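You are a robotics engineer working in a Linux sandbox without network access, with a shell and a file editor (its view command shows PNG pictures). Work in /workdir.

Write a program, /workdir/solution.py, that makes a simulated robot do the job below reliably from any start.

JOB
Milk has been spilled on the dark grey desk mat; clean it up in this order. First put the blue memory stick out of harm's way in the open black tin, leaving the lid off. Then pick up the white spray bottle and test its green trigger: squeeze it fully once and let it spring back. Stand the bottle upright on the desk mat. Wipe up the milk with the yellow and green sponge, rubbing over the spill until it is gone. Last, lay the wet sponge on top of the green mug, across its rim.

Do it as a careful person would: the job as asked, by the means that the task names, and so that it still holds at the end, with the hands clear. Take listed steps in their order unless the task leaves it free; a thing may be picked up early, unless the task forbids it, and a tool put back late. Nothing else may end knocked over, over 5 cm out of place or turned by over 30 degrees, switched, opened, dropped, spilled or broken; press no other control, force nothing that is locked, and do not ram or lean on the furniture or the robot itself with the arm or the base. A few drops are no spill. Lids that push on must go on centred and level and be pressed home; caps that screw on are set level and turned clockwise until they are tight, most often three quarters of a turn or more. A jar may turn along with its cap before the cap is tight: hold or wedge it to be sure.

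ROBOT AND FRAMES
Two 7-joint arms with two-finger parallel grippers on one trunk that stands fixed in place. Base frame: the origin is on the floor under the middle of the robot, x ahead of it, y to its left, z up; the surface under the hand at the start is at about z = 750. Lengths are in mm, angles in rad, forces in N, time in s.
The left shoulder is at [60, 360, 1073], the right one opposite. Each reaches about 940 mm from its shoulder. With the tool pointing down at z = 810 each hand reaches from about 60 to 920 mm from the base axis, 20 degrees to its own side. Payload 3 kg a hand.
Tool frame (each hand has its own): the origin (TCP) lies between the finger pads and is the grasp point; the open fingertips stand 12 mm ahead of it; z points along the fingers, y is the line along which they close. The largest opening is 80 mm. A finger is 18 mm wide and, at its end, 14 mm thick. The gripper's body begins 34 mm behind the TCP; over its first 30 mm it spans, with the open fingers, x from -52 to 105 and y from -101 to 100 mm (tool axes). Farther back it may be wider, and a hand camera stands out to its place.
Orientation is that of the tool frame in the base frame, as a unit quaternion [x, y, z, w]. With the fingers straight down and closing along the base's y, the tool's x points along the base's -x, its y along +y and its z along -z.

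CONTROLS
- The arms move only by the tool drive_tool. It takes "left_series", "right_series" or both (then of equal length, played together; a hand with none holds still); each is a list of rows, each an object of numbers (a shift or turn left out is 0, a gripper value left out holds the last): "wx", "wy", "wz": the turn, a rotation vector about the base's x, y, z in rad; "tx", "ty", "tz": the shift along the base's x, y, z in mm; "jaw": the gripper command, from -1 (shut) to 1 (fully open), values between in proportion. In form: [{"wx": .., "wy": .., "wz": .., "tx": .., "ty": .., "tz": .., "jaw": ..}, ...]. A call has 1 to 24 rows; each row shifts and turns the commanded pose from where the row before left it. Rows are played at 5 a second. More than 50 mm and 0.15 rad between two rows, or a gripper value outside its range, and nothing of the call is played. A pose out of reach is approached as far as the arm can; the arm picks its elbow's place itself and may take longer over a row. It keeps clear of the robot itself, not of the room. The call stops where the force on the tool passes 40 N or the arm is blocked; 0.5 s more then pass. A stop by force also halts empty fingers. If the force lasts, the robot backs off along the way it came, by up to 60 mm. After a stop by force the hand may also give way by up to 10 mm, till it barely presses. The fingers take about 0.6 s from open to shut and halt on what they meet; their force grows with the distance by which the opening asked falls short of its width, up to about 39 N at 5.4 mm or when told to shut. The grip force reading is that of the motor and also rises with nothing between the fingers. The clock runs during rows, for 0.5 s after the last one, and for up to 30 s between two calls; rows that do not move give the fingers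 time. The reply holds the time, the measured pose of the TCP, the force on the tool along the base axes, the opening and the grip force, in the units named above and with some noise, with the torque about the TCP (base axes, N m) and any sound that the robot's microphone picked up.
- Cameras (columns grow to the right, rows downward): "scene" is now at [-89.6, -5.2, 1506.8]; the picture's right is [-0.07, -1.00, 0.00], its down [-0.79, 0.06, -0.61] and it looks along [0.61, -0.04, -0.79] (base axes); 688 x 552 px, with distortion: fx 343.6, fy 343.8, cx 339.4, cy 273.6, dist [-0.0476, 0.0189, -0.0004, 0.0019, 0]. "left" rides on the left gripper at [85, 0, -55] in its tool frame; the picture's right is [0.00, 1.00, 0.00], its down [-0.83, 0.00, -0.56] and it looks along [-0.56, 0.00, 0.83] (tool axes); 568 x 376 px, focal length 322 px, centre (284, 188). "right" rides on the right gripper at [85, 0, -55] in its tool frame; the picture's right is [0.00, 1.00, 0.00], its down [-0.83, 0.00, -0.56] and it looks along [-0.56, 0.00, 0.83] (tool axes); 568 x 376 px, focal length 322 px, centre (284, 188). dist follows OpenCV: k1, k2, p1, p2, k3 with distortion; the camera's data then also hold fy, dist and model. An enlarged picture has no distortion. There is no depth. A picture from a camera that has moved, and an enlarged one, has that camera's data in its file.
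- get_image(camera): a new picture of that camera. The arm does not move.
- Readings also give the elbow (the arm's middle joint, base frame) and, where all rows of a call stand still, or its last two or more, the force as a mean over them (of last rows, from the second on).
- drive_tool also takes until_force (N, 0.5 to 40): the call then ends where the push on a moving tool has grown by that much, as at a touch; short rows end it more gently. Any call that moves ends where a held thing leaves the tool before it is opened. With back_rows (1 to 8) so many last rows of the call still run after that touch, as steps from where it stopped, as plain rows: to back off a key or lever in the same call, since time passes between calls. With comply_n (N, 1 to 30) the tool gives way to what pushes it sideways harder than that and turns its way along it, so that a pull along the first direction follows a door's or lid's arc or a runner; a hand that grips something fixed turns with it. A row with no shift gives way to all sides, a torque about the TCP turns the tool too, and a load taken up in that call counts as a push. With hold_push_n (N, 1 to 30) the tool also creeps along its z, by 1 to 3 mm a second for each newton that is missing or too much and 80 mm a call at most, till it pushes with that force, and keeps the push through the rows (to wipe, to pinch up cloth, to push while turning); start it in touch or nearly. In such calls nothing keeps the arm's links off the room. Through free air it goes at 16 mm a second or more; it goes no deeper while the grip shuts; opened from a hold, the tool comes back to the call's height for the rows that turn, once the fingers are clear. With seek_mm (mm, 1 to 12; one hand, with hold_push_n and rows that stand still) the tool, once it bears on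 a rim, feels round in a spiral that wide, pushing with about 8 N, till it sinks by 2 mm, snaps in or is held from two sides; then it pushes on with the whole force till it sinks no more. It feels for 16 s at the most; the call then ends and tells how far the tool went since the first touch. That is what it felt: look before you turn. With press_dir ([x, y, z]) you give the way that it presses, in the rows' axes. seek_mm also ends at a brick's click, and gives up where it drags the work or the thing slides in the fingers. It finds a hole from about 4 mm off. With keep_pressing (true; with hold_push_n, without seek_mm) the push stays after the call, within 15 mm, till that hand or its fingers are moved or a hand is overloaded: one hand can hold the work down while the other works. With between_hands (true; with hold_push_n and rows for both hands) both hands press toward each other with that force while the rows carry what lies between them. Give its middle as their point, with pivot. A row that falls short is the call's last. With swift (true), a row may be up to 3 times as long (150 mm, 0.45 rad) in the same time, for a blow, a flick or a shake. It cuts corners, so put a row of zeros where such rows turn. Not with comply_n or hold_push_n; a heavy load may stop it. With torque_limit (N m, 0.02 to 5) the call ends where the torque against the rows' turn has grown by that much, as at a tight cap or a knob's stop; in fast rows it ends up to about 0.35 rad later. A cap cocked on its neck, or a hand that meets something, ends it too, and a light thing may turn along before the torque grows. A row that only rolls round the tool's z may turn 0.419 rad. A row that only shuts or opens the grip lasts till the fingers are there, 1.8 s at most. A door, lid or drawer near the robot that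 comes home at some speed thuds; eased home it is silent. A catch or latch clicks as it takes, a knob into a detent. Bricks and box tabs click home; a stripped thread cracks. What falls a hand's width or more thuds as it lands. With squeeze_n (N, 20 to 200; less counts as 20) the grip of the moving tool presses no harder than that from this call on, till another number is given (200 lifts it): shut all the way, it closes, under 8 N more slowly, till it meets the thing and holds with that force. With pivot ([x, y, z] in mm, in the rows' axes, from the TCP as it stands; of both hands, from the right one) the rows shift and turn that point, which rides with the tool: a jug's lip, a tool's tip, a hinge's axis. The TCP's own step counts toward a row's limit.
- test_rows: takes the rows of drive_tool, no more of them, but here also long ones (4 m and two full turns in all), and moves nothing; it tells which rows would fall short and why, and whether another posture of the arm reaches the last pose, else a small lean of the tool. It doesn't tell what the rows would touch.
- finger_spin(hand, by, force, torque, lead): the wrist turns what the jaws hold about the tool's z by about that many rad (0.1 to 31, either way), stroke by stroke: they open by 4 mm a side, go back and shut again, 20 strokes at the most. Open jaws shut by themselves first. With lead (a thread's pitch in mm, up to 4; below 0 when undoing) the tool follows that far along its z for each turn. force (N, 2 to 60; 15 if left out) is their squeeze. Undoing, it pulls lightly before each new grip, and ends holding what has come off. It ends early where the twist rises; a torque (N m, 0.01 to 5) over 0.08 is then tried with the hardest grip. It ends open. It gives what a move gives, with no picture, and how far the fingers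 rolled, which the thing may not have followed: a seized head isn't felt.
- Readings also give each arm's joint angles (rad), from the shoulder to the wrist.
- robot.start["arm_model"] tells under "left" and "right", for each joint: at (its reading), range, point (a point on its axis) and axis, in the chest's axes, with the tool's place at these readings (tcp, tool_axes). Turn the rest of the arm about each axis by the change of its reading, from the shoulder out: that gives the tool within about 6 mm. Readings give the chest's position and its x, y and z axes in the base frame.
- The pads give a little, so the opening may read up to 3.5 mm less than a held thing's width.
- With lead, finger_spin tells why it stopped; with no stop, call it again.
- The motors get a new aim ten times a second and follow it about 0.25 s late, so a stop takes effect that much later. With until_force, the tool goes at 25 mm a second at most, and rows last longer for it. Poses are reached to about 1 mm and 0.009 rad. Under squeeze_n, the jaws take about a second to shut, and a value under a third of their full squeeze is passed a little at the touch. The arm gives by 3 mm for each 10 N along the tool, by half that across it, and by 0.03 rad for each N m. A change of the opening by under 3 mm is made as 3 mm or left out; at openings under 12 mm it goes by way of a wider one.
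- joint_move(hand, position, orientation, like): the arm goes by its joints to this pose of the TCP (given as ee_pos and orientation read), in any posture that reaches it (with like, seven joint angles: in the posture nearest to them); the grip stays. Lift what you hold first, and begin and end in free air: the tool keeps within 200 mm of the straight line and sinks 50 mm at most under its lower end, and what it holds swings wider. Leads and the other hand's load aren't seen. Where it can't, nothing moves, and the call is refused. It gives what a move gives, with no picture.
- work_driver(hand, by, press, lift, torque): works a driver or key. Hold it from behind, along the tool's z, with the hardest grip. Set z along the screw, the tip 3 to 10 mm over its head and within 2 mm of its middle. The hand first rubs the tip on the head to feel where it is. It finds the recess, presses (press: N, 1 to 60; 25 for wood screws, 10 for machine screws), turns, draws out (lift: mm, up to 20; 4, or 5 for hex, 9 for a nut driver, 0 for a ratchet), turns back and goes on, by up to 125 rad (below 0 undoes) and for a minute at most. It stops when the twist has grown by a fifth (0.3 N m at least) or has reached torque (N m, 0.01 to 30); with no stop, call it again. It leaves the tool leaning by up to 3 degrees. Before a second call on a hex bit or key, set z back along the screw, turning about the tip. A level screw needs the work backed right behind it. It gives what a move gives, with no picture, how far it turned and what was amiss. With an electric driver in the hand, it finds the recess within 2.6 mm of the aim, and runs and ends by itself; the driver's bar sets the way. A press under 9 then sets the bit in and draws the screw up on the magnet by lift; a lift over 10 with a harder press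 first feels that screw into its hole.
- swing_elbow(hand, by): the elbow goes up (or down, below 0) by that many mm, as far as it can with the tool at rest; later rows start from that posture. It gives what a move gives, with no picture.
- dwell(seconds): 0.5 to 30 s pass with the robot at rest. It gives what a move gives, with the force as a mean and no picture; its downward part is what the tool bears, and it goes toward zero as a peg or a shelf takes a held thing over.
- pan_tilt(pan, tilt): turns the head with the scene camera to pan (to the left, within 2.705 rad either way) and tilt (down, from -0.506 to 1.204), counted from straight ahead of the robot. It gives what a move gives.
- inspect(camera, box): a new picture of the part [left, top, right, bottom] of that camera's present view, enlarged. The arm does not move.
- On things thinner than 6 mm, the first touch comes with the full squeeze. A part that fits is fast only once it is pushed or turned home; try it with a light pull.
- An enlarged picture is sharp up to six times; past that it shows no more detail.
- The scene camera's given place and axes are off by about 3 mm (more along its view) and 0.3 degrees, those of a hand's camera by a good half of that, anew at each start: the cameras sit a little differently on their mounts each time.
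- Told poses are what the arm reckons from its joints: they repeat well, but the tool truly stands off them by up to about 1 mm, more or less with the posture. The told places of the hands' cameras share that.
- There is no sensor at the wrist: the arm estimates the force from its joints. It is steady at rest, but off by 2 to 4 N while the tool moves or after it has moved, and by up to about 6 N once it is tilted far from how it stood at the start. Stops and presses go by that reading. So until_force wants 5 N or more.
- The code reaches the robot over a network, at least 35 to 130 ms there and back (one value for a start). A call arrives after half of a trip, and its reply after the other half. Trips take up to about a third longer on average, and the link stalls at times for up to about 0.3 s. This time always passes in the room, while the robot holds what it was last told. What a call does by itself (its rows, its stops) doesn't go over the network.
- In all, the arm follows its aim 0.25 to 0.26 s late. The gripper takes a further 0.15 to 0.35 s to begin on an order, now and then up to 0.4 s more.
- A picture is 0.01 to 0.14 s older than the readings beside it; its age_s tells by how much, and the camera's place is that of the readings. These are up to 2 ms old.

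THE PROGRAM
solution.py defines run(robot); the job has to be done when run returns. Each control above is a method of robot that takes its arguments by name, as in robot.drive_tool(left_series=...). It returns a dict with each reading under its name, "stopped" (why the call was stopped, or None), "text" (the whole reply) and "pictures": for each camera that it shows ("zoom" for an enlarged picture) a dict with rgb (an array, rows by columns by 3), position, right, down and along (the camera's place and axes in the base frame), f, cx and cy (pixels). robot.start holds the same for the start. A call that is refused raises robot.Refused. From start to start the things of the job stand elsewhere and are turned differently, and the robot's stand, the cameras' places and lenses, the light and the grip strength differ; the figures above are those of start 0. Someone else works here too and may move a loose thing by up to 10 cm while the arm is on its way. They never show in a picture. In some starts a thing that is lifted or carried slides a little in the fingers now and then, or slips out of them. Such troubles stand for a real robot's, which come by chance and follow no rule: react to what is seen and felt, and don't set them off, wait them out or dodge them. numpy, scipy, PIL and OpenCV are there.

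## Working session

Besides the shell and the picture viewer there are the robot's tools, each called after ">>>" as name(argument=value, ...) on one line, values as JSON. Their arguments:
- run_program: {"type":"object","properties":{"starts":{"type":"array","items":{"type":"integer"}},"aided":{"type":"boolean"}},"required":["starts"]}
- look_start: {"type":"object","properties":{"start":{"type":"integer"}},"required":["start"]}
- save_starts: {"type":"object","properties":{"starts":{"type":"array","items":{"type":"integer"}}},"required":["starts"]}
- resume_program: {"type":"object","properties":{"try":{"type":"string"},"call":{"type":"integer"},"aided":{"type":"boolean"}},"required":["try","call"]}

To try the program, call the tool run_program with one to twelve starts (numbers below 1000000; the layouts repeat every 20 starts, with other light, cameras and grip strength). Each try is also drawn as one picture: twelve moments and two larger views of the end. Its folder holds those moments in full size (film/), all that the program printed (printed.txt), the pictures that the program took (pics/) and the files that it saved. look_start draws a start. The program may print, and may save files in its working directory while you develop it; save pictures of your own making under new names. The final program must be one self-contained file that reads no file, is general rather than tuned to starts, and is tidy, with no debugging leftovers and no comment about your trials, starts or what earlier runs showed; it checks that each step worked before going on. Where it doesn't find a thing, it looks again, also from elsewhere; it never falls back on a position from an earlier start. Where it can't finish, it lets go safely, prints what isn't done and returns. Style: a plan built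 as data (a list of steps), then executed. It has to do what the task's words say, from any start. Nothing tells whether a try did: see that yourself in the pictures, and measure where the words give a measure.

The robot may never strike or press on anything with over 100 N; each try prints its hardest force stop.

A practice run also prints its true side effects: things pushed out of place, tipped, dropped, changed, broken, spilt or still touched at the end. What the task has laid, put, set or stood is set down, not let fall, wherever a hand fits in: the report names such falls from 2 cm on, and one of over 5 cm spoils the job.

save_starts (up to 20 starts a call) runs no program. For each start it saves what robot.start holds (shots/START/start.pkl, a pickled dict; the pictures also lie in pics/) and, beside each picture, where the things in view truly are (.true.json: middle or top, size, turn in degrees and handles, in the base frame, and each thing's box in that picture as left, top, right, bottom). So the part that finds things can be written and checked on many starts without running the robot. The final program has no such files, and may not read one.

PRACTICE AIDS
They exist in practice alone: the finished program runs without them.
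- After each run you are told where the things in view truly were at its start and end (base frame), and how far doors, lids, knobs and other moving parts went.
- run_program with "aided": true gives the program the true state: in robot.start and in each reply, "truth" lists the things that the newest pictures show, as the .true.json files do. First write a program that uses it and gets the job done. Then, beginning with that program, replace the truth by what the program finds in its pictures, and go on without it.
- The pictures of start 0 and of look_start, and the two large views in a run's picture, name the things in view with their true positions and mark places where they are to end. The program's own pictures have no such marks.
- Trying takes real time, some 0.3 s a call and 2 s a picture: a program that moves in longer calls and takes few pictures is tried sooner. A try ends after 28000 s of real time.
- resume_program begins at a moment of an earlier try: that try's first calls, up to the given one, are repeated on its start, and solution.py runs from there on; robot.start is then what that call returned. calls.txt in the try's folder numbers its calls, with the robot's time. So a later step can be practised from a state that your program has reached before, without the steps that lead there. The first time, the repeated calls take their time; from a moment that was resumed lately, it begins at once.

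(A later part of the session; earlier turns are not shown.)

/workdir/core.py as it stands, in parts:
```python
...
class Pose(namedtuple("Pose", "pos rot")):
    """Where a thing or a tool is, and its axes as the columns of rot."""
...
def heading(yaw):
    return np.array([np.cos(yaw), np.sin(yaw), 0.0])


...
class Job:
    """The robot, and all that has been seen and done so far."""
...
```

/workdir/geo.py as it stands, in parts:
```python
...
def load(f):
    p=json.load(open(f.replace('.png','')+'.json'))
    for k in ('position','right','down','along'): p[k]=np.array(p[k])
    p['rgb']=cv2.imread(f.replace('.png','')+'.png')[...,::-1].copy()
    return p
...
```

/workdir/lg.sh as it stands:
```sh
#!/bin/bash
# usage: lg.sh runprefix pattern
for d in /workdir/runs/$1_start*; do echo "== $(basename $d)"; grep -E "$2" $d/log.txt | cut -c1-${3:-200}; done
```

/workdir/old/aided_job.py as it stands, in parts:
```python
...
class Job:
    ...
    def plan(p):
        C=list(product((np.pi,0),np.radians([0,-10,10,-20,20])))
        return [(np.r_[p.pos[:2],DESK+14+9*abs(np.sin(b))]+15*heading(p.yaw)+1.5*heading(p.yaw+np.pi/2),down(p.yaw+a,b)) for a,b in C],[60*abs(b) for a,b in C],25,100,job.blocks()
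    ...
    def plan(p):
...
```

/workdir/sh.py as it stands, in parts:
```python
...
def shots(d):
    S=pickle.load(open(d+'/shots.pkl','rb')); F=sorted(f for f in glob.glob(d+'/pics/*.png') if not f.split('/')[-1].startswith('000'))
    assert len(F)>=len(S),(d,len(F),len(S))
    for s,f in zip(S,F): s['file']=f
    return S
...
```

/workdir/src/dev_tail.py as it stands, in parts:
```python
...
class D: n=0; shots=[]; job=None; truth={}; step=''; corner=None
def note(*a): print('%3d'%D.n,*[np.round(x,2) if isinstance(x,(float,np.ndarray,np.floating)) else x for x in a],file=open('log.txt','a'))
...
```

>>> run_program(starts=[1026], aided=true)

```text
start 1026: the program ran to its end; ended at 193 s after 134 calls; force stops 0; side effects: none; picture: runs/021_start1026/film.png
truly, at the start (base frame, mm): memory stick middle [598.0, -667.0, 754.0], turned 165.0 degrees; tin middle [416.0, -572.0, 758.0], turned -61.0 degrees; spray bottle middle [376.0, -438.0, 885.0], turned 5.0 degrees; spray bottle trigger middle [340.0, -442.0, 975.0], turned to -0.0 degrees (shut 0.0, open 20.0); desk mat middle [504.0, 114.0, 752.0], turned -90.0 degrees; sponge middle [550.0, -280.0, 770.0]; mug middle [594.0, -407.0, 797.0], turned 164.0 degrees; tablet plug middle [607.0, -587.0, 781.0], turned -167.0 degrees; memory stick middle [551.0, -653.0, 754.0], turned 172.0 degrees; left mouse button middle [511.0, -157.0, 781.0], slid to -0.0 (shut 0.0, open 1.0); usb hub middle [617.0, -585.0, 762.0], turned -167.0 degrees; tin lid middle [360.0, -730.0, 751.0], turned -90.0 degrees; mouse wheel middle [512.0, -171.0, 782.0], turned to -0.0 degrees (shut 0.0, open 360.0); number pad full stop key middle [550.0, -38.0, 777.0], slid to -0.0 (shut 0.0, open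 4.0); number pad zero key middle [547.0, -9.0, 777.0], slid to -0.0 (shut 0.0, open 4.0); computer mouse middle [476.0, -167.0, 774.0], turned -88.0 degrees
truly, at the end (base frame, mm): memory stick middle [422.0, -578.0, 758.0], turned 30.0 degrees; tin middle [417.0, -572.0, 758.0], turned -60.0 degrees; spray bottle middle [418.0, 17.0, 889.0], turned 0.0 degrees; spray bottle trigger middle [381.0, 17.0, 979.0], turned to -0.0 degrees (shut 0.0, open 20.0); desk mat middle [504.0, 114.0, 752.0], turned -90.0 degrees; sponge middle [612.0, -412.0, 861.0]; mug middle [594.0, -407.0, 797.0], turned 164.0 degrees; system key middle [517.0, 325.0, 777.0], slid to -0.0 (shut 0.0, open 4.0); control key middle [515.0, 349.0, 777.0], slid to -0.0 (shut 0.0, open 4.0); alt key middle [519.0, 301.0, 777.0], slid to -0.0 (shut 0.0, open 4.0); shift key middle [534.0, 341.0, 777.0], slid to -0.0 (shut 0.0, open 4.0); letter z key middle [537.0, 310.0, 777.0], slid to -0.0 (shut 0.0, open 4.0); letter x key middle [539.0, 291.0, 777.0], slid to -0.0 (shut 0.0, open 4.0); letter c key middle [541.0, 272.0, 777.0], slid to -0.0 (shut 0.0, open 4.0); space key middle [525.0, 230.0, 777.0], slid to -0.0 (shut 0.0, open 4.0); letter a key middle [555.0, 322.0, 777.0], slid to -0.0 (shut 0.0, open 4.0)
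truly, parts that move: spray bottle trigger turns from 0 (shut) to 20 (open) degrees: -0 at the start, -0 to 20 on the way, -0 at the end; left mouse button slides from 0 (shut) to 1 (open) mm: -0 at the start, -0 to -0 on the way, -0 at the end; mouse wheel turns from 0 (shut) to 360 (open) degrees: -0 at the start, -0 to -0 on the way, -0 at the end; number pad full stop key slides from 0 (shut) to 4 (open) mm: -0 at the start, -0 to -0 on the way, -0 at the end; number pad zero key slides from 0 (shut) to 4 (open) mm: -0 at the start, -0 to -0 on the way, -0 at the end; space key slides from 0 (shut) to 4 (open) mm: -0 at the start, -0 to -0 on the way, -0 at the end; second alt key slides from 0 (shut) to 4 (open) mm: -0 at the start, -0 to -0 on the way, -0 at the end; letter n key slides from 0 (shut) to 4 (open) mm: -0 at the start, -0 to -0 on the way, -0 at the end
The job is done.
```

```bash
cd /workdir && ./lg.sh 021 'SETBACK|MOVED|CRASH|NOTFOUND|SOUND|STOP|down|release' 170
```

```text
== 021_start1026
 29 down stick [-0.5 -0.8 -0.6] ev 0.86 909 grip at [15.   1.5 10. ]
 40 STOP drive_tool stopped in row 9 (right hand): the force on the tool changed [ 428.4 -593.5  768.2] 17.1 42.3
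 40 release stick [ 428.4 -593.5  768.2] [ 421.4 -581.2  761.1] [3.0, -0.6, 1.1]
 55 down bottle [ 0.  -0.   0.6] ev 2.81 328 grip at [  0.   0. 250.]
 72 ===== release_trigger 97.3 cpu 11
 80 STOP drive_tool stopped in row 15 (right hand): the force on the tool change [ 420.8   15.9 1004.8] 24.0 41.7
 81 STOP drive_tool stopped in row 3 (right hand): the force on the tool changed [ 420.4   16.2 1004.8] 24.0 42.3
 81 release bottle [ 420.4   16.2 1004.8] [420.1  16.2 754.2] [0.9, 0.3, -5.9]
 95 down sponge [ 0.5 -0.4 -0.8] ev 0.98 5121 grip at [0. 0. 8.]
 96 MOVED sponge [ 550. -280.  770.] -> [ 554. -280.  771.] 1.57 tilt None
 96 STOP drive_tool stopped in row 3 (right hand): the held thing left the tool; [ 554.5 -279.5  777.3] 33.9 9.4
126 release sponge [ 611.6 -412.4  868.2] [ 611.4 -412.4  860.1] [2.9, 0.8, 2.4]
```

```bash
cd /workdir && cat > src/dev_faults.py <<'E'

# ================= development only: injected faults to exercise the recoveries
import os
_frng=np.random.default_rng(int.from_bytes(os.urandom(4),'little'))
class F: plan=None; count={}
def _fplan():
    F.count={}
    F.plan={}
    for k,n in (('stick',6),('bottle',9),('sponge',22)):
        if _frng.random()<SLIP[k]: F.plan['slip '+k]=int(_frng.integers(n))
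    for k in ('stick','tin','bottle','sponge','mug'):
        if _frng.random()<SHIFT: F.plan['shift '+k]=0
    F.plan.update(FORCE)
    note('FAULTPLAN',F.plan)
_call2=Job.call
def call(self,name,**k):
    if D.n==0: _fplan()
    h=self.right.held
    if h and name in('drive_tool','joint_move') and 'left_series' not in k and k.get('hand')!='left':
        key='slip '+h; c=F.count[key]=F.count.get(key,-1)+1
        if F.plan.get(key)==c:
            shut=-1 if h!='sponge' else 32/40-1; wide={'stick':-0.35,'bottle':-0.15,'sponge':0.8}[h]
            note('FAULT',key,name,self.right.pos)
            if name=='drive_tool':
                rows=k['right_series']; m=len(rows)//2
                _call2(self,name,**{**k,'right_series':rows[:m]+[{**rows[m],'jaw':wide}]+rows[m+1:m+4]})
                return _call2(self,'drive_tool',right_series=[{'jaw':wide},{},{},{'jaw':shut},{},{},{},{},{}])
            _call2(self,'drive_tool',right_series=[{'jaw':wide},{},{},{},{'jaw':shut},{},{},{},{}])
    return _call2(self,name,**k)
Job.call=call
_hover=hover
def hover(job,name,*a):
    if F.plan.pop('shift '+name,None) is not None and name in job.known:
        d=_frng.uniform(20,100)*heading(_frng.uniform(0,7)); p=job.known[name]
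        job.known[name]=Pose(p.pos+d,p.rot); note('FAULT shift',name,d)
    return _hover(job,name,*a)
SLIP={'stick':.6,'bottle':.6,'sponge':.6}; SHIFT=0.0; FORCE={}
E
cat > build.sh <<'E'
#!/bin/bash
cd /workdir; cat src/p0_head.py src/p1_arm.py src/p2a_models.py src/p2b_sight.py src/p3_arm.py src/p4_world.py src/p5_steps.py > core.py
if [ "$1" = final ]; then cp core.py solution.py; elif [ "$1" = fault ]; then cat core.py src/dev_tail.py src/dev_faults.py > solution.py; echo "$2" >> solution.py; else cat core.py src/dev_tail.py > solution.py; fi
python -c "import solution" && wc -l core.py
E
./build.sh fault "SLIP={'stick':1,'bottle':1,'sponge':1}"
```

```text
1256 core.py
```

>>> run_program(starts=[40,41,42,44,45], aided=true)

```text
start 40: the program ran to its end; ended at 252 s after 171 calls; force stops 0; side effects: none; picture: runs/022_start40/film.png
truly, at the start (base frame, mm): memory stick middle [648.0, -717.0, 754.0], turned 165.0 degrees; tin middle [450.0, -616.0, 758.0], turned -18.0 degrees; spray bottle middle [493.0, -474.0, 885.0], turned 167.0 degrees; spray bottle trigger middle [529.0, -482.0, 975.0], turned to -0.0 degrees (shut 0.0, open 20.0); desk mat middle [554.0, 64.0, 752.0], turned -90.0 degrees; sponge middle [600.0, -330.0, 770.0]; mug middle [648.0, -465.0, 797.0], turned 97.0 degrees; down arrow key middle [592.0, -7.0, 777.0], slid to -0.0 (shut 0.0, open 4.0); left arrow key middle [590.0, 12.0, 777.0], slid to -0.0 (shut 0.0, open 4.0); right arrow key middle [594.0, -26.0, 777.0], slid to -0.0 (shut 0.0, open 4.0); second control key middle [588.0, 38.0, 777.0], slid to -0.0 (shut 0.0, open 4.0); menu key middle [586.0, 62.0, 777.0], slid to -0.0 (shut 0.0, open 4.0); number pad zero key middle [597.0,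 -59.0, 777.0], slid to -0.0 (shut 0.0, open 4.0); up arrow key middle [611.0, -5.0, 777.0], slid to -0.0 (shut 0.0, open 4.0); second shift key middle [606.0, 54.0, 777.0], slid to -0.0 (shut 0.0, open 4.0); function key middle [584.0, 86.0, 777.0], slid to -0.0 (shut 0.0, open 4.0)
truly, at the end (base frame, mm): memory stick middle [466.0, -634.0, 764.0], turned 82.0 degrees; tin middle [451.0, -620.0, 758.0], turned -19.0 degrees; spray bottle middle [470.0, -32.0, 889.0], turned 0.0 degrees; spray bottle trigger middle [433.0, -32.0, 979.0], turned to -0.0 degrees (shut 0.0, open 20.0); desk mat middle [554.0, 64.0, 752.0], turned -90.0 degrees; sponge middle [652.0, -482.0, 861.0]; mug middle [648.0, -465.0, 797.0], turned 97.0 degrees; system key middle [567.0, 275.0, 777.0], slid to -0.0 (shut 0.0, open 4.0); control key middle [564.0, 299.0, 777.0], slid to -0.0 (shut 0.0, open 4.0); alt key middle [569.0, 252.0, 777.0], slid to -0.0 (shut 0.0, open 4.0); shift key middle [584.0, 291.0, 777.0], slid to -0.0 (shut 0.0, open 4.0); letter z key middle [587.0, 260.0, 777.0], slid to -0.0 (shut 0.0, open 4.0); letter x key middle [589.0, 241.0, 777.0], slid to -0.0 (shut 0.0, open 4.0); letter c key middle [590.0, 222.0, 777.0], slid to -0.0 (shut 0.0, open 4.0); caps lock key middle [603.0, 298.0, 777.0], slid to -0.0 (shut 0.0, open 4.0); letter a key middle [605.0, 272.0, 777.0], slid to -0.0 (shut 0.0, open 4.0)
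truly, parts that move: spray bottle trigger turns from 0 (shut) to 20 (open) degrees: -0 at the start, -0 to 20 on the way, -0 at the end; down arrow key slides from 0 (shut) to 4 (open) mm: -0 at the start, -0 to -0 on the way, -0 at the end; left arrow key slides from 0 (shut) to 4 (open) mm: -0 at the start, -0 to -0 on the way, -0 at the end; right arrow key slides from 0 (shut) to 4 (open) mm: -0 at the start, -0 to -0 on the way, -0 at the end; second control key slides from 0 (shut) to 4 (open) mm: -0 at the start, -0 to -0 on the way, -0 at the end; menu key slides from 0 (shut) to 4 (open) mm: -0 at the start, -0 to -0 on the way, -0 at the end; number pad zero key slides from 0 (shut) to 4 (open) mm: -0 at the start, -0 to -0 on the way, -0 at the end; up arrow key slides from 0 (shut) to 4 (open) mm: -0 at the start, -0 to -0 on the way, -0 at the end
The job is done.

start 41: the program ran to its end; ended at 130 s after 86 calls; force stops 0; side effects: stick was dropped, not set down; desk sponge was laid on the spill, not wiped over it; picture: runs/022_start41/film.png
truly, at the start (base frame, mm): memory stick middle [698.0, -717.0, 754.0], turned 165.0 degrees; tin middle [551.0, -604.0, 758.0], turned -30.0 degrees; spray bottle middle [470.0, -476.0, 885.0], turned 106.0 degrees; spray bottle trigger middle [480.0, -512.0, 975.0], turned to -0.0 degrees (shut 0.0, open 20.0); desk mat middle [604.0, 64.0, 752.0], turned -90.0 degrees; sponge middle [650.0, -330.0, 770.0]; mug middle [599.0, -459.0, 797.0], turned -177.0 degrees; battery pack middle [135.0, -935.0, 785.0], turned 166.0 degrees; battery pack middle [290.0, -920.0, 785.0], turned 173.0 degrees; tablet middle [884.0, 95.0, 1000.0], turned -90.0 degrees; battery pack middle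 [235.0, -975.0, 785.0], turned -156.0 degrees; right arrow key middle [644.0, -26.0, 777.0], slid to -0.0 (shut 0.0, open 4.0); down arrow key middle [642.0, -7.0, 777.0], slid to -0.0 (shut 0.0, open 4.0); number pad zero key middle [647.0, -59.0, 777.0], slid to -0.0 (shut 0.0, open 4.0); left arrow key middle [640.0, 12.0, 777.0], slid to -0.0 (shut 0.0, open 4.0); number pad one key middle [665.0, -48.0, 777.0], slid to -0.0 (shut 0.0, open 4.0)
truly, at the end (base frame, mm): memory stick middle [747.0, -696.0, 754.0], turned 77.0 degrees; tin middle [551.0, -604.0, 758.0], turned -30.0 degrees; spray bottle middle [470.0, -476.0, 885.0], turned 106.0 degrees; spray bottle trigger middle [480.0, -512.0, 975.0], turned to -0.0 degrees (shut 0.0, open 20.0); desk mat middle [604.0, 64.0, 752.0], turned -90.0 degrees; sponge middle [650.0, -330.0, 770.0]; mug middle [599.0, -459.0, 797.0], turned -177.0 degrees; control key middle [614.0, 299.0, 777.0], slid to -0.0 (shut 0.0, open 4.0); system key middle [617.0, 275.0, 777.0], slid to -0.0 (shut 0.0, open 4.0); alt key middle [619.0, 252.0, 777.0], slid to -0.0 (shut 0.0, open 4.0); shift key middle [634.0, 291.0, 777.0], slid to -0.0 (shut 0.0, open 4.0); letter z key middle [637.0, 260.0, 777.0], slid to -0.0 (shut 0.0, open 4.0); letter x key middle [639.0, 241.0, 777.0], slid to -0.0 (shut 0.0, open 4.0); space key middle [625.0, 180.0, 777.0], slid to -0.0 (shut 0.0, open 4.0); letter c key middle [640.0, 222.0, 777.0], slid to -0.0 (shut 0.0, open 4.0); caps lock key middle [653.0, 298.0, 777.0], slid to -0.0 (shut 0.0, open 4.0)
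truly, parts that move: spray bottle trigger turns from 0 (shut) to 20 (open) degrees: -0 at the start, -0 to -0 on the way, -0 at the end; right arrow key slides from 0 (shut) to 4 (open) mm: -0 at the start, -0 to -0 on the way, -0 at the end; down arrow key slides from 0 (shut) to 4 (open) mm: -0 at the start, -0 to -0 on the way, -0 at the end; number pad zero key slides from 0 (shut) to 4 (open) mm: -0 at the start, -0 to -0 on the way, -0 at the end; left arrow key slides from 0 (shut) to 4 (open) mm: -0 at the start, -0 to -0 on the way, -0 at the end; number pad one key slides from 0 (shut) to 4 (open) mm: -0 at the start, -0 to -0 on the way, -0 at the end; alt key slides from 0 (shut) to 4 (open) mm: -0 at the start, -0 to -0 on the way, -0 at the end; space key slides from 0 (shut) to 4 (open) mm: -0 at the start, -0 to -0 on the way, -0 at the end
Stopped because there is no room for the hand. Not done: put the memory stick in the tin; pick up the bottle and squeeze its trigger; let the trigger spring back; stand the bottle on the mat; wipe up the milk; lay the sponge across the mug; stand back and check the result

start 42: the program ran to its end; ended at 288 s after 190 calls; force stops 0; side effects: none; picture: runs/022_start42/film.png
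truly, at the start (base frame, mm): memory stick middle [648.0, -667.0, 754.0], turned 165.0 degrees; tin middle [489.0, -516.0, 758.0], turned 32.0 degrees; spray bottle middle [384.0, -406.0, 885.0], turned 97.0 degrees; spray bottle trigger middle [389.0, -443.0, 975.0], turned to -0.0 degrees (shut 0.0, open 20.0); desk mat middle [554.0, 114.0, 752.0], turned -90.0 degrees; sponge middle [600.0, -280.0, 770.0]; mug middle [645.0, -415.0, 797.0], turned -82.0 degrees; left mouse button middle [561.0, -157.0, 781.0], slid to -0.0 (shut 0.0, open 1.0); number pad full stop key middle [600.0, -38.0, 777.0], slid to -0.0 (shut 0.0, open 4.0); mouse wheel middle [562.0, -171.0, 782.0], turned to -0.0 degrees (shut 0.0, open 360.0); number pad zero key middle [597.0, -9.0, 777.0], slid to -0.0 (shut 0.0, open 4.0); number pad enter key middle [611.0, -56.0, 777.0], slid to -0.0 (shut 0.0, open 4.0); computer mouse middle [526.0, -167.0, 774.0], turned -88.0 degrees; number pad three key middle [619.0, -36.0, 777.0], slid to -0.0 (shut 0.0, open 4.0); right mouse button middle [562.0, -185.0, 779.0], slid to -0.0 (shut 0.0, open 1.0); right arrow key middle [594.0, 24.0, 777.0], slid to -0.0 (shut 0.0, open 4.0)
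truly, at the end (base frame, mm): memory stick middle [498.0, -514.0, 758.0], turned -57.0 degrees; tin middle [490.0, -517.0, 758.0], turned 32.0 degrees; spray bottle middle [460.0, 21.0, 889.0], turned 0.0 degrees; spray bottle trigger middle [423.0, 21.0, 979.0], turned to -0.0 degrees (shut 0.0, open 20.0); desk mat middle [554.0, 114.0, 752.0], turned -90.0 degrees; sponge middle [642.0, -398.0, 861.0]; mug middle [645.0, -415.0, 797.0], turned -82.0 degrees; system key middle [567.0, 325.0, 777.0], slid to -0.0 (shut 0.0, open 4.0); control key middle [565.0, 349.0, 777.0], slid to -0.0 (shut 0.0, open 4.0); alt key middle [569.0, 302.0, 777.0], slid to -0.0 (shut 0.0, open 4.0); shift key middle [584.0, 341.0, 777.0], slid to -0.0 (shut 0.0, open 4.0); letter z key middle [587.0, 310.0, 777.0], slid to -0.0 (shut 0.0, open 4.0); letter x key middle [589.0, 291.0, 777.0], slid to -0.0 (shut 0.0, open 4.0); letter c key middle [591.0, 272.0, 777.0], slid to -0.0 (shut 0.0, open 4.0); caps lock key middle [603.0, 348.0, 777.0], slid to -0.0 (shut 0.0, open 4.0); letter a key middle [605.0, 322.0, 777.0], slid to -0.0 (shut 0.0, open 4.0)
truly, parts that move: spray bottle trigger turns from 0 (shut) to 20 (open) degrees: -0 at the start, -0 to 20 on the way, -0 at the end; left mouse button slides from 0 (shut) to 1 (open) mm: -0 at the start, -0 to -0 on the way, -0 at the end; number pad full stop key slides from 0 (shut) to 4 (open) mm: -0 at the start, -0 to -0 on the way, -0 at the end; mouse wheel turns from 0 (shut) to 360 (open) degrees: -0 at the start, -0 to -0 on the way, -0 at the end; number pad zero key slides from 0 (shut) to 4 (open) mm: -0 at the start, -0 to -0 on the way, -0 at the end; number pad enter key slides from 0 (shut) to 4 (open) mm: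 -0 at the start, -0 to -0 on the way, -0 at the end; number pad three key slides from 0 (shut) to 4 (open) mm: -0 at the start, -0 to -0 on the way, -0 at the end; right mouse button slides from 0 (shut) to 1 (open) mm: -0 at the start, -0 to -0 on the way, -0 at the end
The job is done.

start 44: the program ran to its end; ended at 461 s after 261 calls; force stops 1, the hardest at 40 N; side effects: spray tipped; spray on the floor; spray is still touched; spray was dropped, not set down; stick was dropped, not set down; desk sponge was laid on the spill, not wiped over it; picture: runs/022_start44/film.png
truly, at the start (base frame, mm): memory stick middle [698.0, -667.0, 754.0], turned 165.0 degrees; tin middle [493.0, -601.0, 758.0], turned -2.0 degrees; spray bottle middle [471.0, -468.0, 885.0], turned -96.0 degrees; spray bottle trigger middle [475.0, -431.0, 975.0], turned to -0.0 degrees (shut 0.0, open 20.0); desk mat middle [604.0, 114.0, 752.0], turned -90.0 degrees; sponge middle [650.0, -280.0, 770.0]; mug middle [682.0, -466.0, 797.0], turned -170.0 degrees; left mouse button middle [611.0, -157.0, 781.0], slid to -0.0 (shut 0.0, open 1.0); computer mouse middle [576.0, -167.0, 774.0], turned -88.0 degrees; mouse wheel middle [612.0, -171.0, 782.0], turned to -0.0 degrees (shut 0.0, open 360.0); number pad full stop key middle [650.0, -38.0, 777.0], slid to -0.0 (shut 0.0, open 4.0); right mouse button middle [612.0, -185.0, 779.0], slid to -0.0 (shut 0.0, open 1.0); number pad zero key middle [647.0, -9.0, 777.0], slid to -0.0 (shut 0.0, open 4.0); number pad enter key middle [661.0, -56.0, 777.0], slid to -0.0 (shut 0.0, open 4.0); right arrow key middle [644.0, 24.0, 777.0], slid to -0.0 (shut 0.0, open 4.0); number pad three key middle [669.0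, -36.0, 777.0], slid to -0.0 (shut 0.0, open 4.0)
truly, at the end (base frame, mm): memory stick middle [503.0, -608.0, 758.0], turned 56.0 degrees; tin middle [493.0, -601.0, 758.0], turned -2.0 degrees; desk mat middle [604.0, 114.0, 752.0], turned -90.0 degrees; sponge middle [650.0, -280.0, 770.0]; mug middle [682.0, -466.0, 797.0], turned -170.0 degrees; alt key middle [619.0, 301.0, 777.0], slid to -0.0 (shut 0.0, open 4.0); system key middle [617.0, 325.0, 777.0], slid to -0.0 (shut 0.0, open 4.0); control key middle [614.0, 349.0, 777.0], slid to -0.0 (shut 0.0, open 4.0); space key middle [625.0, 230.0, 777.0], slid to -0.0 (shut 0.0, open 4.0); letter z key middle [637.0, 310.0, 777.0], slid to -0.0 (shut 0.0, open 4.0); letter x key middle [639.0, 291.0, 777.0], slid to -0.0 (shut 0.0, open 4.0); letter c key middle [641.0, 272.0, 777.0], slid to -0.0 (shut 0.0, open 4.0); shift key middle [634.0, 341.0, 777.0], slid to -0.0 (shut 0.0, open 4.0); letter v key middle [642.0, 253.0, 777.0], slid to -0.0 (shut 0.0, open 4.0); letter b key middle [644.0, 234.0, 777.0], slid to -0.0 (shut 0.0, open 4.0); letter n key middle [646.0, 215.0, 777.0], slid to -0.0 (shut 0.0, open 4.0)
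truly, parts that move: spray bottle trigger turns from 0 (shut) to 20 (open) degrees: -0 at the start, -0 to -0 on the way, -0 at the end; left mouse button slides from 0 (shut) to 1 (open) mm: -0 at the start, -0 to -0 on the way, -0 at the end; mouse wheel turns from 0 (shut) to 360 (open) degrees: -0 at the start, -0 to -0 on the way, -0 at the end; number pad full stop key slides from 0 (shut) to 4 (open) mm: -0 at the start, -0 to -0 on the way, -0 at the end; right mouse button slides from 0 (shut) to 1 (open) mm: -0 at the start, -0 to -0 on the way, -0 at the end; number pad zero key slides from 0 (shut) to 4 (open) mm: -0 at the start, -0 to -0 on the way, -0 at the end; number pad enter key slides from 0 (shut) to 4 (open) mm: -0 at the start, -0 to -0 on the way, -0 at the end; right arrow key slides from 0 (shut) to 4 (open) mm: -0 at the start, -0 to -0 on the way, -0 at the end
Stopped because the bottle is not to be seen. Not done: pick up the bottle and squeeze its trigger; let the trigger spring back; stand the bottle on the mat; wipe up the milk; lay the sponge across the mug; stand back and check the result

start 45: the program ran to its end; ended at 306 s after 192 calls; force stops 0; side effects: none; picture: runs/022_start45/film.png
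truly, at the start (base frame, mm): memory stick middle [698.0, -667.0, 754.0], turned 165.0 degrees; tin middle [519.0, -532.0, 758.0], turned 71.0 degrees; spray bottle middle [537.0, -400.0, 885.0], turned 0.0 degrees; spray bottle trigger middle [501.0, -400.0, 975.0], turned to -0.0 degrees (shut 0.0, open 20.0); desk mat middle [604.0, 114.0, 752.0], turned -90.0 degrees; sponge middle [650.0, -280.0, 770.0]; mug middle [705.0, -424.0, 797.0], turned -162.0 degrees; battery pack middle [135.0, -885.0, 785.0], turned 166.0 degrees; battery pack middle [290.0, -870.0, 785.0], turned 173.0 degrees; battery pack middle [235.0, -925.0, 785.0], turned -156.0 degrees; computer mouse middle [576.0, -167.0, 774.0], turned -88.0 degrees; left mouse button middle [611.0, -157.0, 781.0], slid to -0.0 (shut 0.0, open 1.0); mouse wheel middle [612.0, -171.0, 782.0], turned to -0.0 degrees (shut 0.0, open 360.0); tin lid middle [460.0, -730.0, 751.0], turned -90.0 degrees; right mouse button middle [612.0, -185.0, 779.0], slid to -0.0 (shut 0.0, open 1.0); battery charger middle [200.0, -1050.0, 770.0], turned 180.0 degrees
truly, at the end (base frame, mm): memory stick middle [528.0, -531.0, 763.0], turned -142.0 degrees; tin middle [519.0, -532.0, 758.0], turned 70.0 degrees; spray bottle middle [517.0, 13.0, 889.0], turned 0.0 degrees; spray bottle trigger middle [481.0, 13.0, 979.0], turned to -0.0 degrees (shut 0.0, open 20.0); desk mat middle [604.0, 114.0, 752.0], turned -90.0 degrees; sponge middle [723.0, -419.0, 861.0]; mug middle [705.0, -424.0, 797.0], turned -162.0 degrees; system key middle [617.0, 325.0, 777.0], slid to -0.0 (shut 0.0, open 4.0); control key middle [614.0, 349.0, 777.0], slid to -0.0 (shut 0.0, open 4.0); alt key middle [619.0, 302.0, 777.0], slid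 to -0.0 (shut 0.0, open 4.0); shift key middle [634.0, 341.0, 777.0], slid to -0.0 (shut 0.0, open 4.0); letter z key middle [637.0, 310.0, 777.0], slid to -0.0 (shut 0.0, open 4.0); letter x key middle [639.0, 291.0, 777.0], slid to -0.0 (shut 0.0, open 4.0); letter c key middle [641.0, 272.0, 777.0], slid to -0.0 (shut 0.0, open 4.0); space key middle [625.0, 230.0, 777.0], slid to -0.0 (shut 0.0, open 4.0); letter a key middle [655.0, 322.0, 777.0], slid to -0.0 (shut 0.0, open 4.0)
truly, parts that move: spray bottle trigger turns from 0 (shut) to 20 (open) degrees: -0 at the start, -0 to 20 on the way, -0 at the end; left mouse button slides from 0 (shut) to 1 (open) mm: -0 at the start, -0 to -0 on the way, -0 at the end; mouse wheel turns from 0 (shut) to 360 (open) degrees: -0 at the start, -0 to -0 on the way, -0 at the end; right mouse button slides from 0 (shut) to 1 (open) mm: -0 at the start, -0 to -0 on the way, -0 at the end; space key slides from 0 (shut) to 4 (open) mm: -0 at the start, -0 to -0 on the way, -0 at the end; second alt key slides from 0 (shut) to 4 (open) mm: -0 at the start, -0 to -0 on the way, -0 at the end; alt key slides from 0 (shut) to 4 (open) mm: -0 at the start, -0 to -0 on the way, -0 at the end; function key slides from 0 (shut) to 4 (open) mm: -0 at the start, -0 to -0 on the way, -0 at the end
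The job is done.
```

```bash
cd /workdir && ./lg.sh 022 'FAULT|SETBACK|MOVED|CRASH|NOTFOUND|SOUND' 150
```

```text
== 022_start40
  0 FAULTPLAN {'slip stick': 3, 'slip bottle': 4, 'slip sponge': 5}
 37 FAULT slip stick drive_tool [ 465.9 -619.2  842.7]
 39 SETBACK the stick slipped out of the fingers
 55 MOVED stick [ 471. -624.  764.] -> [ 466. -632.  765.] -0.14 tilt 100
 56 SETBACK the fingers met something on their way down to the stick
 76 SETBACK the fingers met something on their way down to the stick
116 FAULT slip bottle drive_tool [ 472.9  -33.  1042.4]
140 FAULT slip sponge drive_tool [ 454.2 -317.5  777.6]
== 022_start41
  0 FAULTPLAN {'slip stick': 2, 'slip bottle': 4, 'slip sponge': 13}
 33 FAULT slip stick joint_move [ 692.6 -722.1 1028.3]
 34 SOUND ['heard: thud']
 35 SETBACK the stick slipped out of the fingers
 43 SETBACK there is no room for the hand
 49 SETBACK there is no room for the hand
 55 SETBACK there is no room for the hand
 61 SETBACK there is no room for the hand
 67 SETBACK there is no room for the hand
 73 SETBACK there is no room for the hand
 79 SETBACK there is no room for the hand
 85 SETBACK there is no room for the hand
== 022_start42
  0 FAULTPLAN {'slip stick': 3, 'slip bottle': 8, 'slip sponge': 15}
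 34 FAULT slip stick joint_move [ 436.8 -612.8  817.5]
 36 SETBACK the stick slipped out of the fingers
 62 SETBACK the bottle is no longer where it was
 74 SETBACK the bottle is no longer where it was
 92 MOVED stick [ 497. -512.  763.] -> [ 498. -514.  758.] -2.57 tilt 90
165 FAULT slip sponge drive_tool [ 444.6 -265.1  774.9]
== 022_start44
  0 FAULTPLAN {'slip stick': 3, 'slip bottle': 6, 'slip sponge': 8}
 34 FAULT slip stick joint_move [ 586.  -658.   948.5]
 35 SOUND ['heard: thud']
 36 SETBACK the stick slipped out of the fingers
 58 SETBACK the stick slipped out of the fingers
 85 find tin 30 ev 0.37 8210 NOTFOUND
 85 SETBACK the tin is not to be seen
103 MOVED stick [ 501. -606.  767.] -> [ 503. -608.  758.] -0.59 tilt 90
106 find tin 10 ev 0.38 8251 NOTFOUND
106 SETBACK the tin is not to be seen
127 SETBACK the bottle slipped out of the fingers
128 MOVED bottle [ 470.8 -470.5  750. ] -> [ 470.8 -470.5  778. ] 1.48 tilt 0
129 MOVED bottle [ 470.8 -470.5  778. ] -> [ 463.7 -513.9  825. ] 2.3 tilt 1
130 MOVED bottle [ 463.7 -513.9  825. ] -> [ 447.5 -556.   873. ] 3.14 tilt 1
133 find bottle None ev 0.03 19999 NOTFOUND
134 MOVED bottle [ 447.5 -556.   873. ] -> [ 546.5 -650.   874. ] 3.14 tilt 1
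137 find bottle None ev 0.23 29229 NOTFOUND
138 MOVED bottle [ 546.5 -650.   873. ] -> [ 525.5 -370.   873. ] 3.14 tilt 0
141 find bottle None ev 0.18 50663 NOTFOUND
141 find mug None ev 0.43 51296 NOTFOUND
142 MOVED bottle [ 526.5 -370.   874. ] -> [ 506.5 -132.   873. ] 3.14 tilt 0
145 find bottle None ev 0.08 67995 NOTFOUND
146 MOVED bottle [ 506.5 -131.   873. ] -> [ 235.9 -107.3  -63. ] 3.87 tilt 111
146 SOUND ['heard: thud']
146 SETBACK the bottle is not to be seen
152 find bottle None ev 0.22 16643 NOTFOUND
156 find bottle None ev 0.22 29408 NOTFOUND
160 find bottle None ev 0.18 50763 NOTFOUND
164 find bottle None ev 0.07 68229 NOTFOUND
165 SETBACK the bottle is not to be seen
171 find bottle None ev 0.23 16449 NOTFOUND
175 find bottle None ev 0.23 29688 NOTFOUND
179 find bottle None ev 0.18 51063 NOTFOUND
183 find bottle None ev 0.08 66500 NOTFOUND
184 SETBACK the bottle is not to be seen
190 find bottle None ev 0.14 18812 NOTFOUND
194 find bottle None ev 0.23 28351 NOTFOUND
195 MOVED bottle [ 235.9 -109.4  -64. ] -> [ 236.1 -112.6  -69. ] 3.72 tilt 110
198 find bottle None ev 0.18 51145 NOTFOUND
202 find bottle None ev 0.07 67243 NOTFOUND
203 SETBACK the bottle is not to be seen
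209 find bottle None ev 0.24 16313 NOTFOUND
213 find bottle None ev 0.23 29349 NOTFOUND
217 find bottle None ev 0.18 50862 NOTFOUND
221 find bottle None ev 0.07 67845 NOTFOUND
222 SETBACK the bottle is not to be seen
228 find bottle None ev 0.24 16893 NOTFOUND
232 find bottle None ev 0.22 29581 NOTFOUND
236 find bottle None ev 0.18 50670 NOTFOUND
240 find bottle None ev 0.07 67378 NOTFOUND
241 SETBACK the bottle is not to be seen
247 find bottle None ev 0.21 16490 NOTFOUND
251 find bottle None ev 0.22 28482 NOTFOUND
255 find bottle None ev 0.18 51134 NOTFOUND
259 find bottle None ev 0.08 67524 NOTFOUND
260 SETBACK the bottle is not to be seen
== 022_start45
  0 FAULTPLAN {'slip stick': 4, 'slip bottle': 0, 'slip sponge': 9}
 37 FAULT slip stick drive_tool [ 525.8 -519.5  842.2]
 39 SETBACK the stick slipped out of the fingers
 57 SETBACK the fingers met something on their way down to the stick
 75 SETBACK the fingers met something on their way down to the stick
 93 FAULT slip bottle drive_tool [ 540.6 -399.7 1001.3]
 95 SETBACK the bottle slipped out of the fingers
151 MOVED sponge [ 650. -280.  770.] -> [ 654. -279.  771.] 1.57 tilt None
163 FAULT slip sponge drive_tool [ 501.9 -271.7  776.4]
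```

```bash
cd /workdir && cut -c1-170 runs/022_start44/log.txt | sed -n 14,85p; python - <<'E'
import pickle
S=pickle.load(open('runs/022_start44/shots.pkl','rb'))
for s in S:
    if 50<=s['n']<=146: print(s['n'],s['cam'],s['read']['right_gripper_width'],s['read']['right_grasp_force'],end=' | ')
E
sed -n 120,131p runs/022_start44/calls.txt
```

```text
 18 milk 576 924 [58. 26.] [118.  94.]
 18 ===== stow_stick 22.1 cpu 6
 19 choose [5] [ 699.7 -651.5  764. ] z [   0.    0. -100.] room 24 [-0.4  0.7  0.   1.6 -0.   0.9 -1.8]
 24 find stick 30 ev 0.89 1056 [ 697.1 -667.8  754. ] 75  err [-0.9 -0.8  0. ] 0.3
 29 down stick [ 0.3 -0.4 -1.1] ev 0.93 919 grip at [15.   1.5 10. ]
 31 take stick 17.2 25.4
 32 choose [531] [ 505.7 -607.4  780. ] z [   0.    0. -100.] room 35 [-1.9  1.1  1.4  2.3 -1.3  1.1  0.8]
 34 FAULT slip stick joint_move [ 586.  -658.   948.5]
 35 SOUND ['heard: thud']
 36 SETBACK the stick slipped out of the fingers
 38 choose [0] [ 446.1 -554.5 1150. ] z [   0.    0. -100.] room 120 [-0.5 -0.4  0.   2.3  0.   1.3 -0.5]
 44 find bottle None ev 1.00 27514 [ 472.4 -469.6  750. ] 84  err [1.7 0.9 0. ] -0.2
 44 find mug None ev 0.76 17370 [ 704.  -463.8  750. ] -5  err [ 3.3 -1.1  0. ] 164.9
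 44 find sponge None ev 0.88 9440 [ 653.8 -280.2  770. ] 90  err [ 3.8 -0.2  0. ] 0.2
 44 find tin None ev 0.82 15496 [ 495.  -601.6  750. ] -1  err [ 2.  -0.6  0. ] 0.8
 44 find stick None ev 0.62 2082 [ 582.8 -651.   754. ] 97  err [ 2.8 -1.   0. ] -1.0
 45 choose [0] [ 583.3 -654.9  764. ] z [   0.    0. -100.] room 50 [-0.1  0.5 -0.4  2.   0.3  0.7  0.7]
 51 find stick 30 ev 0.84 902 [ 581.8 -653.   754. ] 97  err [ 1.8 -3.   0. ] -0.5
 55 down stick [ 1.  -0.9 -0.3] ev 0.71 711 grip at [-4. -0. 10.]
 57 take stick 17.2 24.9
 58 STOP drive_tool stopped in row 3 (right hand): the held thing left the tool; [ 582.8 -657.5  818.6] 0.0 19.6
 58 SETBACK the stick slipped out of the fingers
 60 choose [0] [ 446.1 -554.5 1150. ] z [   0.    0. -100.] room 120 [-0.5 -0.4  0.   2.3  0.   1.3 -0.5]
 64 find bottle None ev 1.00 27539 [ 472.1 -469.8  750. ] 84  err [1.4 0.7 0. ] -0.4
 64 find mug None ev 0.78 17358 [ 703.6 -464.4  750. ] -2  err [ 2.9 -1.7  0. ] 168.2
 64 find sponge None ev 0.87 9414 [ 652.8 -280.4  770. ] 90  err [ 2.8 -0.4  0. ] -0.2
 64 find tin None ev 0.82 15473 [ 494.5 -601.5  750. ] -1  err [ 1.5 -0.5  0. ] 1.1
 64 find stick None ev 0.65 1973 [ 582.3 -635.9  754. ] 101  err [1.3 0.1 0. ] 1.8
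 65 choose [0] [ 579.5 -621.2  764. ] z [   0.    0. -100.] room 32 [ 0.6  0.8 -1.1  2.   0.9  0.9  0.3]
 71 find stick 30 ev 0.81 873 [ 581.5 -637.   754. ] 99  err [ 0.5 -1.1  0. ] -0.0
 75 down stick [-0.5 -0.2 -0.4] ev 0.49 651 grip at [15.  0. 10.]
 77 take stick 17.2 25.0
 78 choose [222] [ 507.  -611.   784.3] z [  8.9  14.9 -98.5] room 48 [-1.9  1.1  1.4  2.2 -1.2  1.  -2.5]
 85 find tin 30 ev 0.37 8210 NOTFOUND
 85 SETBACK the tin is not to be seen
 86 choose [0] [ 446.1 -554.5 1150. ] z [   0.    0. -100.] room 118 [-0.5 -0.4  0.   2.3  0.   1.3 -0.5]
 92 find bottle None ev 0.99 27462 [ 472.2 -470.2  750. ] 84  err [1.5 0.3 0. ] -0.5
 92 find mug None ev 0.75 17469 [ 703.8 -464.7  750. ] -4  err [ 3.1 -2.   0. ] 166.3
 92 find sponge None ev 0.87 9464 [ 653.4 -280.4  770. ] 90  err [ 3.4 -0.4  0. ] 0.1
 92 find tin None ev 0.82 15465 [ 494.9 -602.   750. ] -1  err [ 1.8 -1.   0. ] 0.9
 92 choose [216] [ 508.2 -610.1  780. ] z [   0.    0. -100.] room 34 [-1.9  1.1  1.4  2.2 -1.3  1.1 -2.3]
 99 find tin 30 ev 0.39 8198 [ 498.4 -605.   750. ] -4  err [ 5.4 -4.   0. ] -2.2
102 release stick [ 511.8 -613.8  779.4] [ 499.  -605.1  769.5] [-0.4, 0.8, -1.2]
103 MOVED stick [ 501. -606.  767.] -> [ 503. -608.  758.] -0.59 tilt 90
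106 find tin 10 ev 0.38 8251 NOTFOUND
106 SETBACK the tin is not to be seen
107 choose [0] [ 446.1 -554.5 1150. ] z [   0.    0. -100.] room 120 [-0.5 -0.4  0.   2.3  0.   1.3 -0.5]
114 find bottle None ev 0.99 27548 [ 472.2 -470.2  750. ] 84  err [1.4 0.3 0. ] 0.1
114 find mug None ev 0.77 17378 [ 703.6 -464.5  750. ] -5  err [ 2.9 -1.8  0. ] 165.5
114 find sponge None ev 0.86 9564 [ 653.4 -280.6  770. ] 89  err [ 3.4 -0.6  0. ] -1.1
114 find tin None ev 0.79 15464 [ 494.8 -601.9  750. ] -1  err [ 1.8 -0.9  0. ] 1.3
114 find stick None ev 0.79 2029 [ 505.1 -609.6  758. ] -33  err [ 2.1 -1.6  0. ] 0.8
114 ===== squeeze_trigger 173.0 cpu 40
115 choose [0] [ 472.2 -470.2 1000. ] z [   0.    0. -100.] room 247 [-0.3 -0.4 -0.   2.4 -0.   1.1  1.4]
120 find bottle 30 ev 1.06 5671 [ 472.1 -470.8  750. ] 85  err [ 1.3 -0.3  0. ] 0.5
124 down bottle [ 0.5 -0.3 -0.2] ev 2.66 322 grip at [  0.   0. 250.]
126 take bottle 23.9 24.7
127 STOP drive_tool stopped in row 5 (right hand): the force on the tool passed  [ 472.3 -470.9 1027.6] 27.3 0.2
127 SETBACK the bottle slipped out of the fingers
128 MOVED bottle [ 470.8 -470.5  750. ] -> [ 470.8 -470.5  778. ] 1.48 tilt 0
128 choose [0] [ 446.1 -554.5 1150. ] z [   0.    0. -100.] room 112 [-0.5 -0.4  0.   2.3  0.   1.3 -0.5]
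129 MOVED bottle [ 470.8 -470.5  778. ] -> [ 463.7 -513.9  825. ] 2.3 tilt 1
130 MOVED bottle [ 463.7 -513.9  825. ] -> [ 447.5 -556.   873. ] 3.14 tilt 1
133 find bottle None ev 0.03 19999 NOTFOUND
133 find mug None ev 0.56 17351 [ 703.8 -464.5  750. ] -4  err [ 3.1 -1.8  0. ] 165.8
133 find sponge None ev 0.87 13503 [ 652.6 -280.   770. ] 90  err [ 2.6 -0.   0. ] 0.1
133 choose [0] [ 546.1 -650.5 1150. ] z [   0.    0. -100.] room 41 [-0.5  0.   0.   1.9  0.   1.3 -0.5]
134 MOVED bottle [ 447.5 -556.   873. ] -> [ 546.5 -650.   874. ] 3.14 tilt 1
137 find bottle None ev 0.23 29229 NOTFOUND
137 find mug None ev 0.63 34378 [ 703.8 -463.8  750. ] -171  err [ 3.  -1.1  0. ] -1.0
137 find sponge None ev 0.87 26397 [ 652.1 -280.   770. ] 90  err [ 2.1 -0.   0. ] -0.2
137 choose [0] [ 526.1 -370.5 1150. ] z [   0.    0. -100.] room 112 [-0.  -0.3  0.   2.2  0.   1.2 -0. ]
51 scene 23.9 0.0 | 55 right 23.9 0.1 | 62 right 23.9 0.0 | 64 scene 23.9 0.0 | 69 right 23.9 0.1 | 71 scene 23.9 0.1 | 75 right 23.9 0.0 | 83 right 17.2 24.9 | 85 scene 17.2 25.1 | 90 right 17.2 25.0 | 92 scene 17.2 25.0 | 97 right 17.0 25.5 | 99 scene 17.0 25.5 | 106 right 22.1 0.0 | 112 right 22.1 0.0 | 114 scene 22.1 0.0 | 118 right 69.5 0.0 | 120 scene 69.5 0.1 | 124 right 69.5 0.0 | 131 right 23.7 24.8 | 133 scene 23.7 24.5 | 135 right 23.7 25.5 | 137 scene 23.7 25.1 | 139 right 23.7 25.2 | 141 scene 23.7 25.1 | 143 right 23.7 24.8 | 145 scene 23.7 25.0 | 120 184.9 s inspect
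121 186.1 s drive_tool
122 187.3 s drive_tool
123 190.7 s drive_tool
124 190.8 s get_image
125 193.1 s drive_tool
126 194.2 s dwell
127 195.6 s drive_tool
128 196.6 s drive_tool
129 198.7 s joint_move
130 200.7 s joint_move
131 200.8 s get_image
```

```bash
cd /workdir && cat > solution.py <<'E'
def run(robot):
    def show(r):
        b=[t['centre'] for t in r.get('truth') or [] if t['name']=='spray bottle']
        print(r['clock'],r['stopped'],r['right_ee_pos'],r['right_gripper_width'],r['right_grasp_force'],r['right_force'],b)
    show(robot.start)
    r=robot.drive_tool(right_series=[{'tz':8.4}]*5); show(r); print(r['text'][:600])
    for i in range(6):
        robot.dwell(seconds=0.5); show(robot.get_image(camera='right'))
E
```

```text
(no output)
```

>>> resume_program(try="runs/022_start44", call=126, aided=true)

```text
start 44: the program crashed; ended at 197 s after 3 calls; force stops 0; side effects: desk sponge was laid on the spill, not wiped over it; picture: runs/023_start44/film.png
truly, at the start (base frame, mm): memory stick middle [698.0, -667.0, 754.0], turned 165.0 degrees; tin middle [493.0, -601.0, 758.0], turned -2.0 degrees; spray bottle middle [471.0, -468.0, 885.0], turned -96.0 degrees; spray bottle trigger middle [475.0, -431.0, 975.0], turned to -0.0 degrees (shut 0.0, open 20.0); desk mat middle [604.0, 114.0, 752.0], turned -90.0 degrees; sponge middle [650.0, -280.0, 770.0]; mug middle [682.0, -466.0, 797.0], turned -170.0 degrees; left mouse button middle [611.0, -157.0, 781.0], slid to -0.0 (shut 0.0, open 1.0); computer mouse middle [576.0, -167.0, 774.0], turned -88.0 degrees; mouse wheel middle [612.0, -171.0, 782.0], turned to -0.0 degrees (shut 0.0, open 360.0); number pad full stop key middle [650.0, -38.0, 777.0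], slid to -0.0 (shut 0.0, open 4.0); right mouse button middle [612.0, -185.0, 779.0], slid to -0.0 (shut 0.0, open 1.0); number pad zero key middle [647.0, -9.0, 777.0], slid to -0.0 (shut 0.0, open 4.0); number pad enter key middle [661.0, -56.0, 777.0], slid to -0.0 (shut 0.0, open 4.0); right arrow key middle [644.0, 24.0, 777.0], slid to -0.0 (shut 0.0, open 4.0); number pad three key middle [669.0, -36.0, 777.0], slid to -0.0 (shut 0.0, open 4.0)
truly, at the end (base frame, mm): memory stick middle [503.0, -608.0, 758.0], turned 56.0 degrees; tin middle [493.0, -601.0, 758.0], turned -2.0 degrees; spray bottle middle [473.0, -467.0, 885.0], turned -95.0 degrees; spray bottle trigger middle [476.0, -431.0, 975.0], turned to -0.0 degrees (shut 0.0, open 20.0); desk mat middle [604.0, 114.0, 752.0], turned -90.0 degrees; sponge middle [650.0, -280.0, 770.0]; mug middle [682.0, -466.0, 797.0], turned -170.0 degrees; tablet plug middle [707.0, -587.0, 781.0], turned -167.0 degrees; memory stick middle [651.0, -653.0, 754.0], turned 172.0 degrees; usb hub middle [717.0, -585.0, 762.0], turned -167.0 degrees; tin lid middle [460.0, -730.0, 751.0], turned -90.0 degrees; alt key middle [619.0, 301.0, 777.0], slid to -0.0 (shut 0.0, open 4.0); system key middle [617.0, 325.0, 777.0], slid to -0.0 (shut 0.0, open 4.0); control key middle [614.0, 349.0, 777.0], slid to -0.0 (shut 0.0, open 4.0); space key middle [625.0, 230.0, 777.0], slid to -0.0 (shut 0.0, open 4.0); drive plug middle [754.0, -577.0, 781.0], turned -167.0 degrees
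truly, parts that move: spray bottle trigger turns from 0 (shut) to 20 (open) degrees: -0 at the start, -0 to -0 on the way, -0 at the end; left mouse button slides from 0 (shut) to 1 (open) mm: -0 at the start, -0 to -0 on the way, -0 at the end; mouse wheel turns from 0 (shut) to 360 (open) degrees: -0 at the start, -0 to -0 on the way, -0 at the end; number pad full stop key slides from 0 (shut) to 4 (open) mm: -0 at the start, -0 to -0 on the way, -0 at the end; right mouse button slides from 0 (shut) to 1 (open) mm: -0 at the start, -0 to -0 on the way, -0 at the end; number pad zero key slides from 0 (shut) to 4 (open) mm: -0 at the start, -0 to -0 on the way, -0 at the end; number pad enter key slides from 0 (shut) to 4 (open) mm: -0 at the start, -0 to -0 on the way, -0 at the end; right arrow key slides from 0 (shut) to 4 (open) mm: -0 at the start, -0 to -0 on the way, -0 at the end
194.2 None [472.4, -471.3, 1000.2] 23.9 24.6 [-1.0, -0.1, -0.6] [[473.0, -468.0, 885.0]]
195.8 stopped in row 5 (right hand): the held thing left the tool; the commanded pose is now the measured one [472.7, -470.9, 1042.6] 0.0 18.9 [1.1, 0.5, -0.6] [[473.0, -467.0, 885.0]]
clock: 195.8
left_ee_pos: [400.1, 280.3, 1099.5]
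left_orientation: [0.0, 1.0, 0.001, 0.0]
left_force: [0.6, 0.0, 1.1]
left_ft_torque: [0.06, -0.01, -0.15]
left_gripper_width: 25.0
left_grasp_force: 0.0
left_joint angles: [0.555, -0.677, -0.283, 2.602, -0.19, 1.204, 0.401]
left_elbow: [-44.0, 451.9, 1369.1]
right_ee_pos: [472.7, -470.9, 1042.6]
right_orientation: [0.739, 0.674, 0.002, 0.0]
right_force: [1.1, 0.5, -0.6]
right_ft_torque: [-0.02, -0.03, -0.13]
right_gripper_width: 0.0
right_grasp_force: 18.9
right_joint angles: [-0.279, -0.33, 0.016, 2.503, 0.012, 0.967, 1.391]
right_elbow: [36.7,
Traceback (most recent call last):
  File "solution.py", line 8, in run
    robot.dwell(seconds=0.5); show(robot.get_image(camera='right'))
                              ~~~~^^^^^^^^^^^^^^^^^^^^^^^^^^^^^^^^^
  File "solution.py", line 4, in show
    print(r['clock'],r['stopped'],r['right_ee_pos'],r['right_gripper_width'],r['right_grasp_force'],r['right_force'],b)
          ~^^^^^^^^^
KeyError: 'clock'
```

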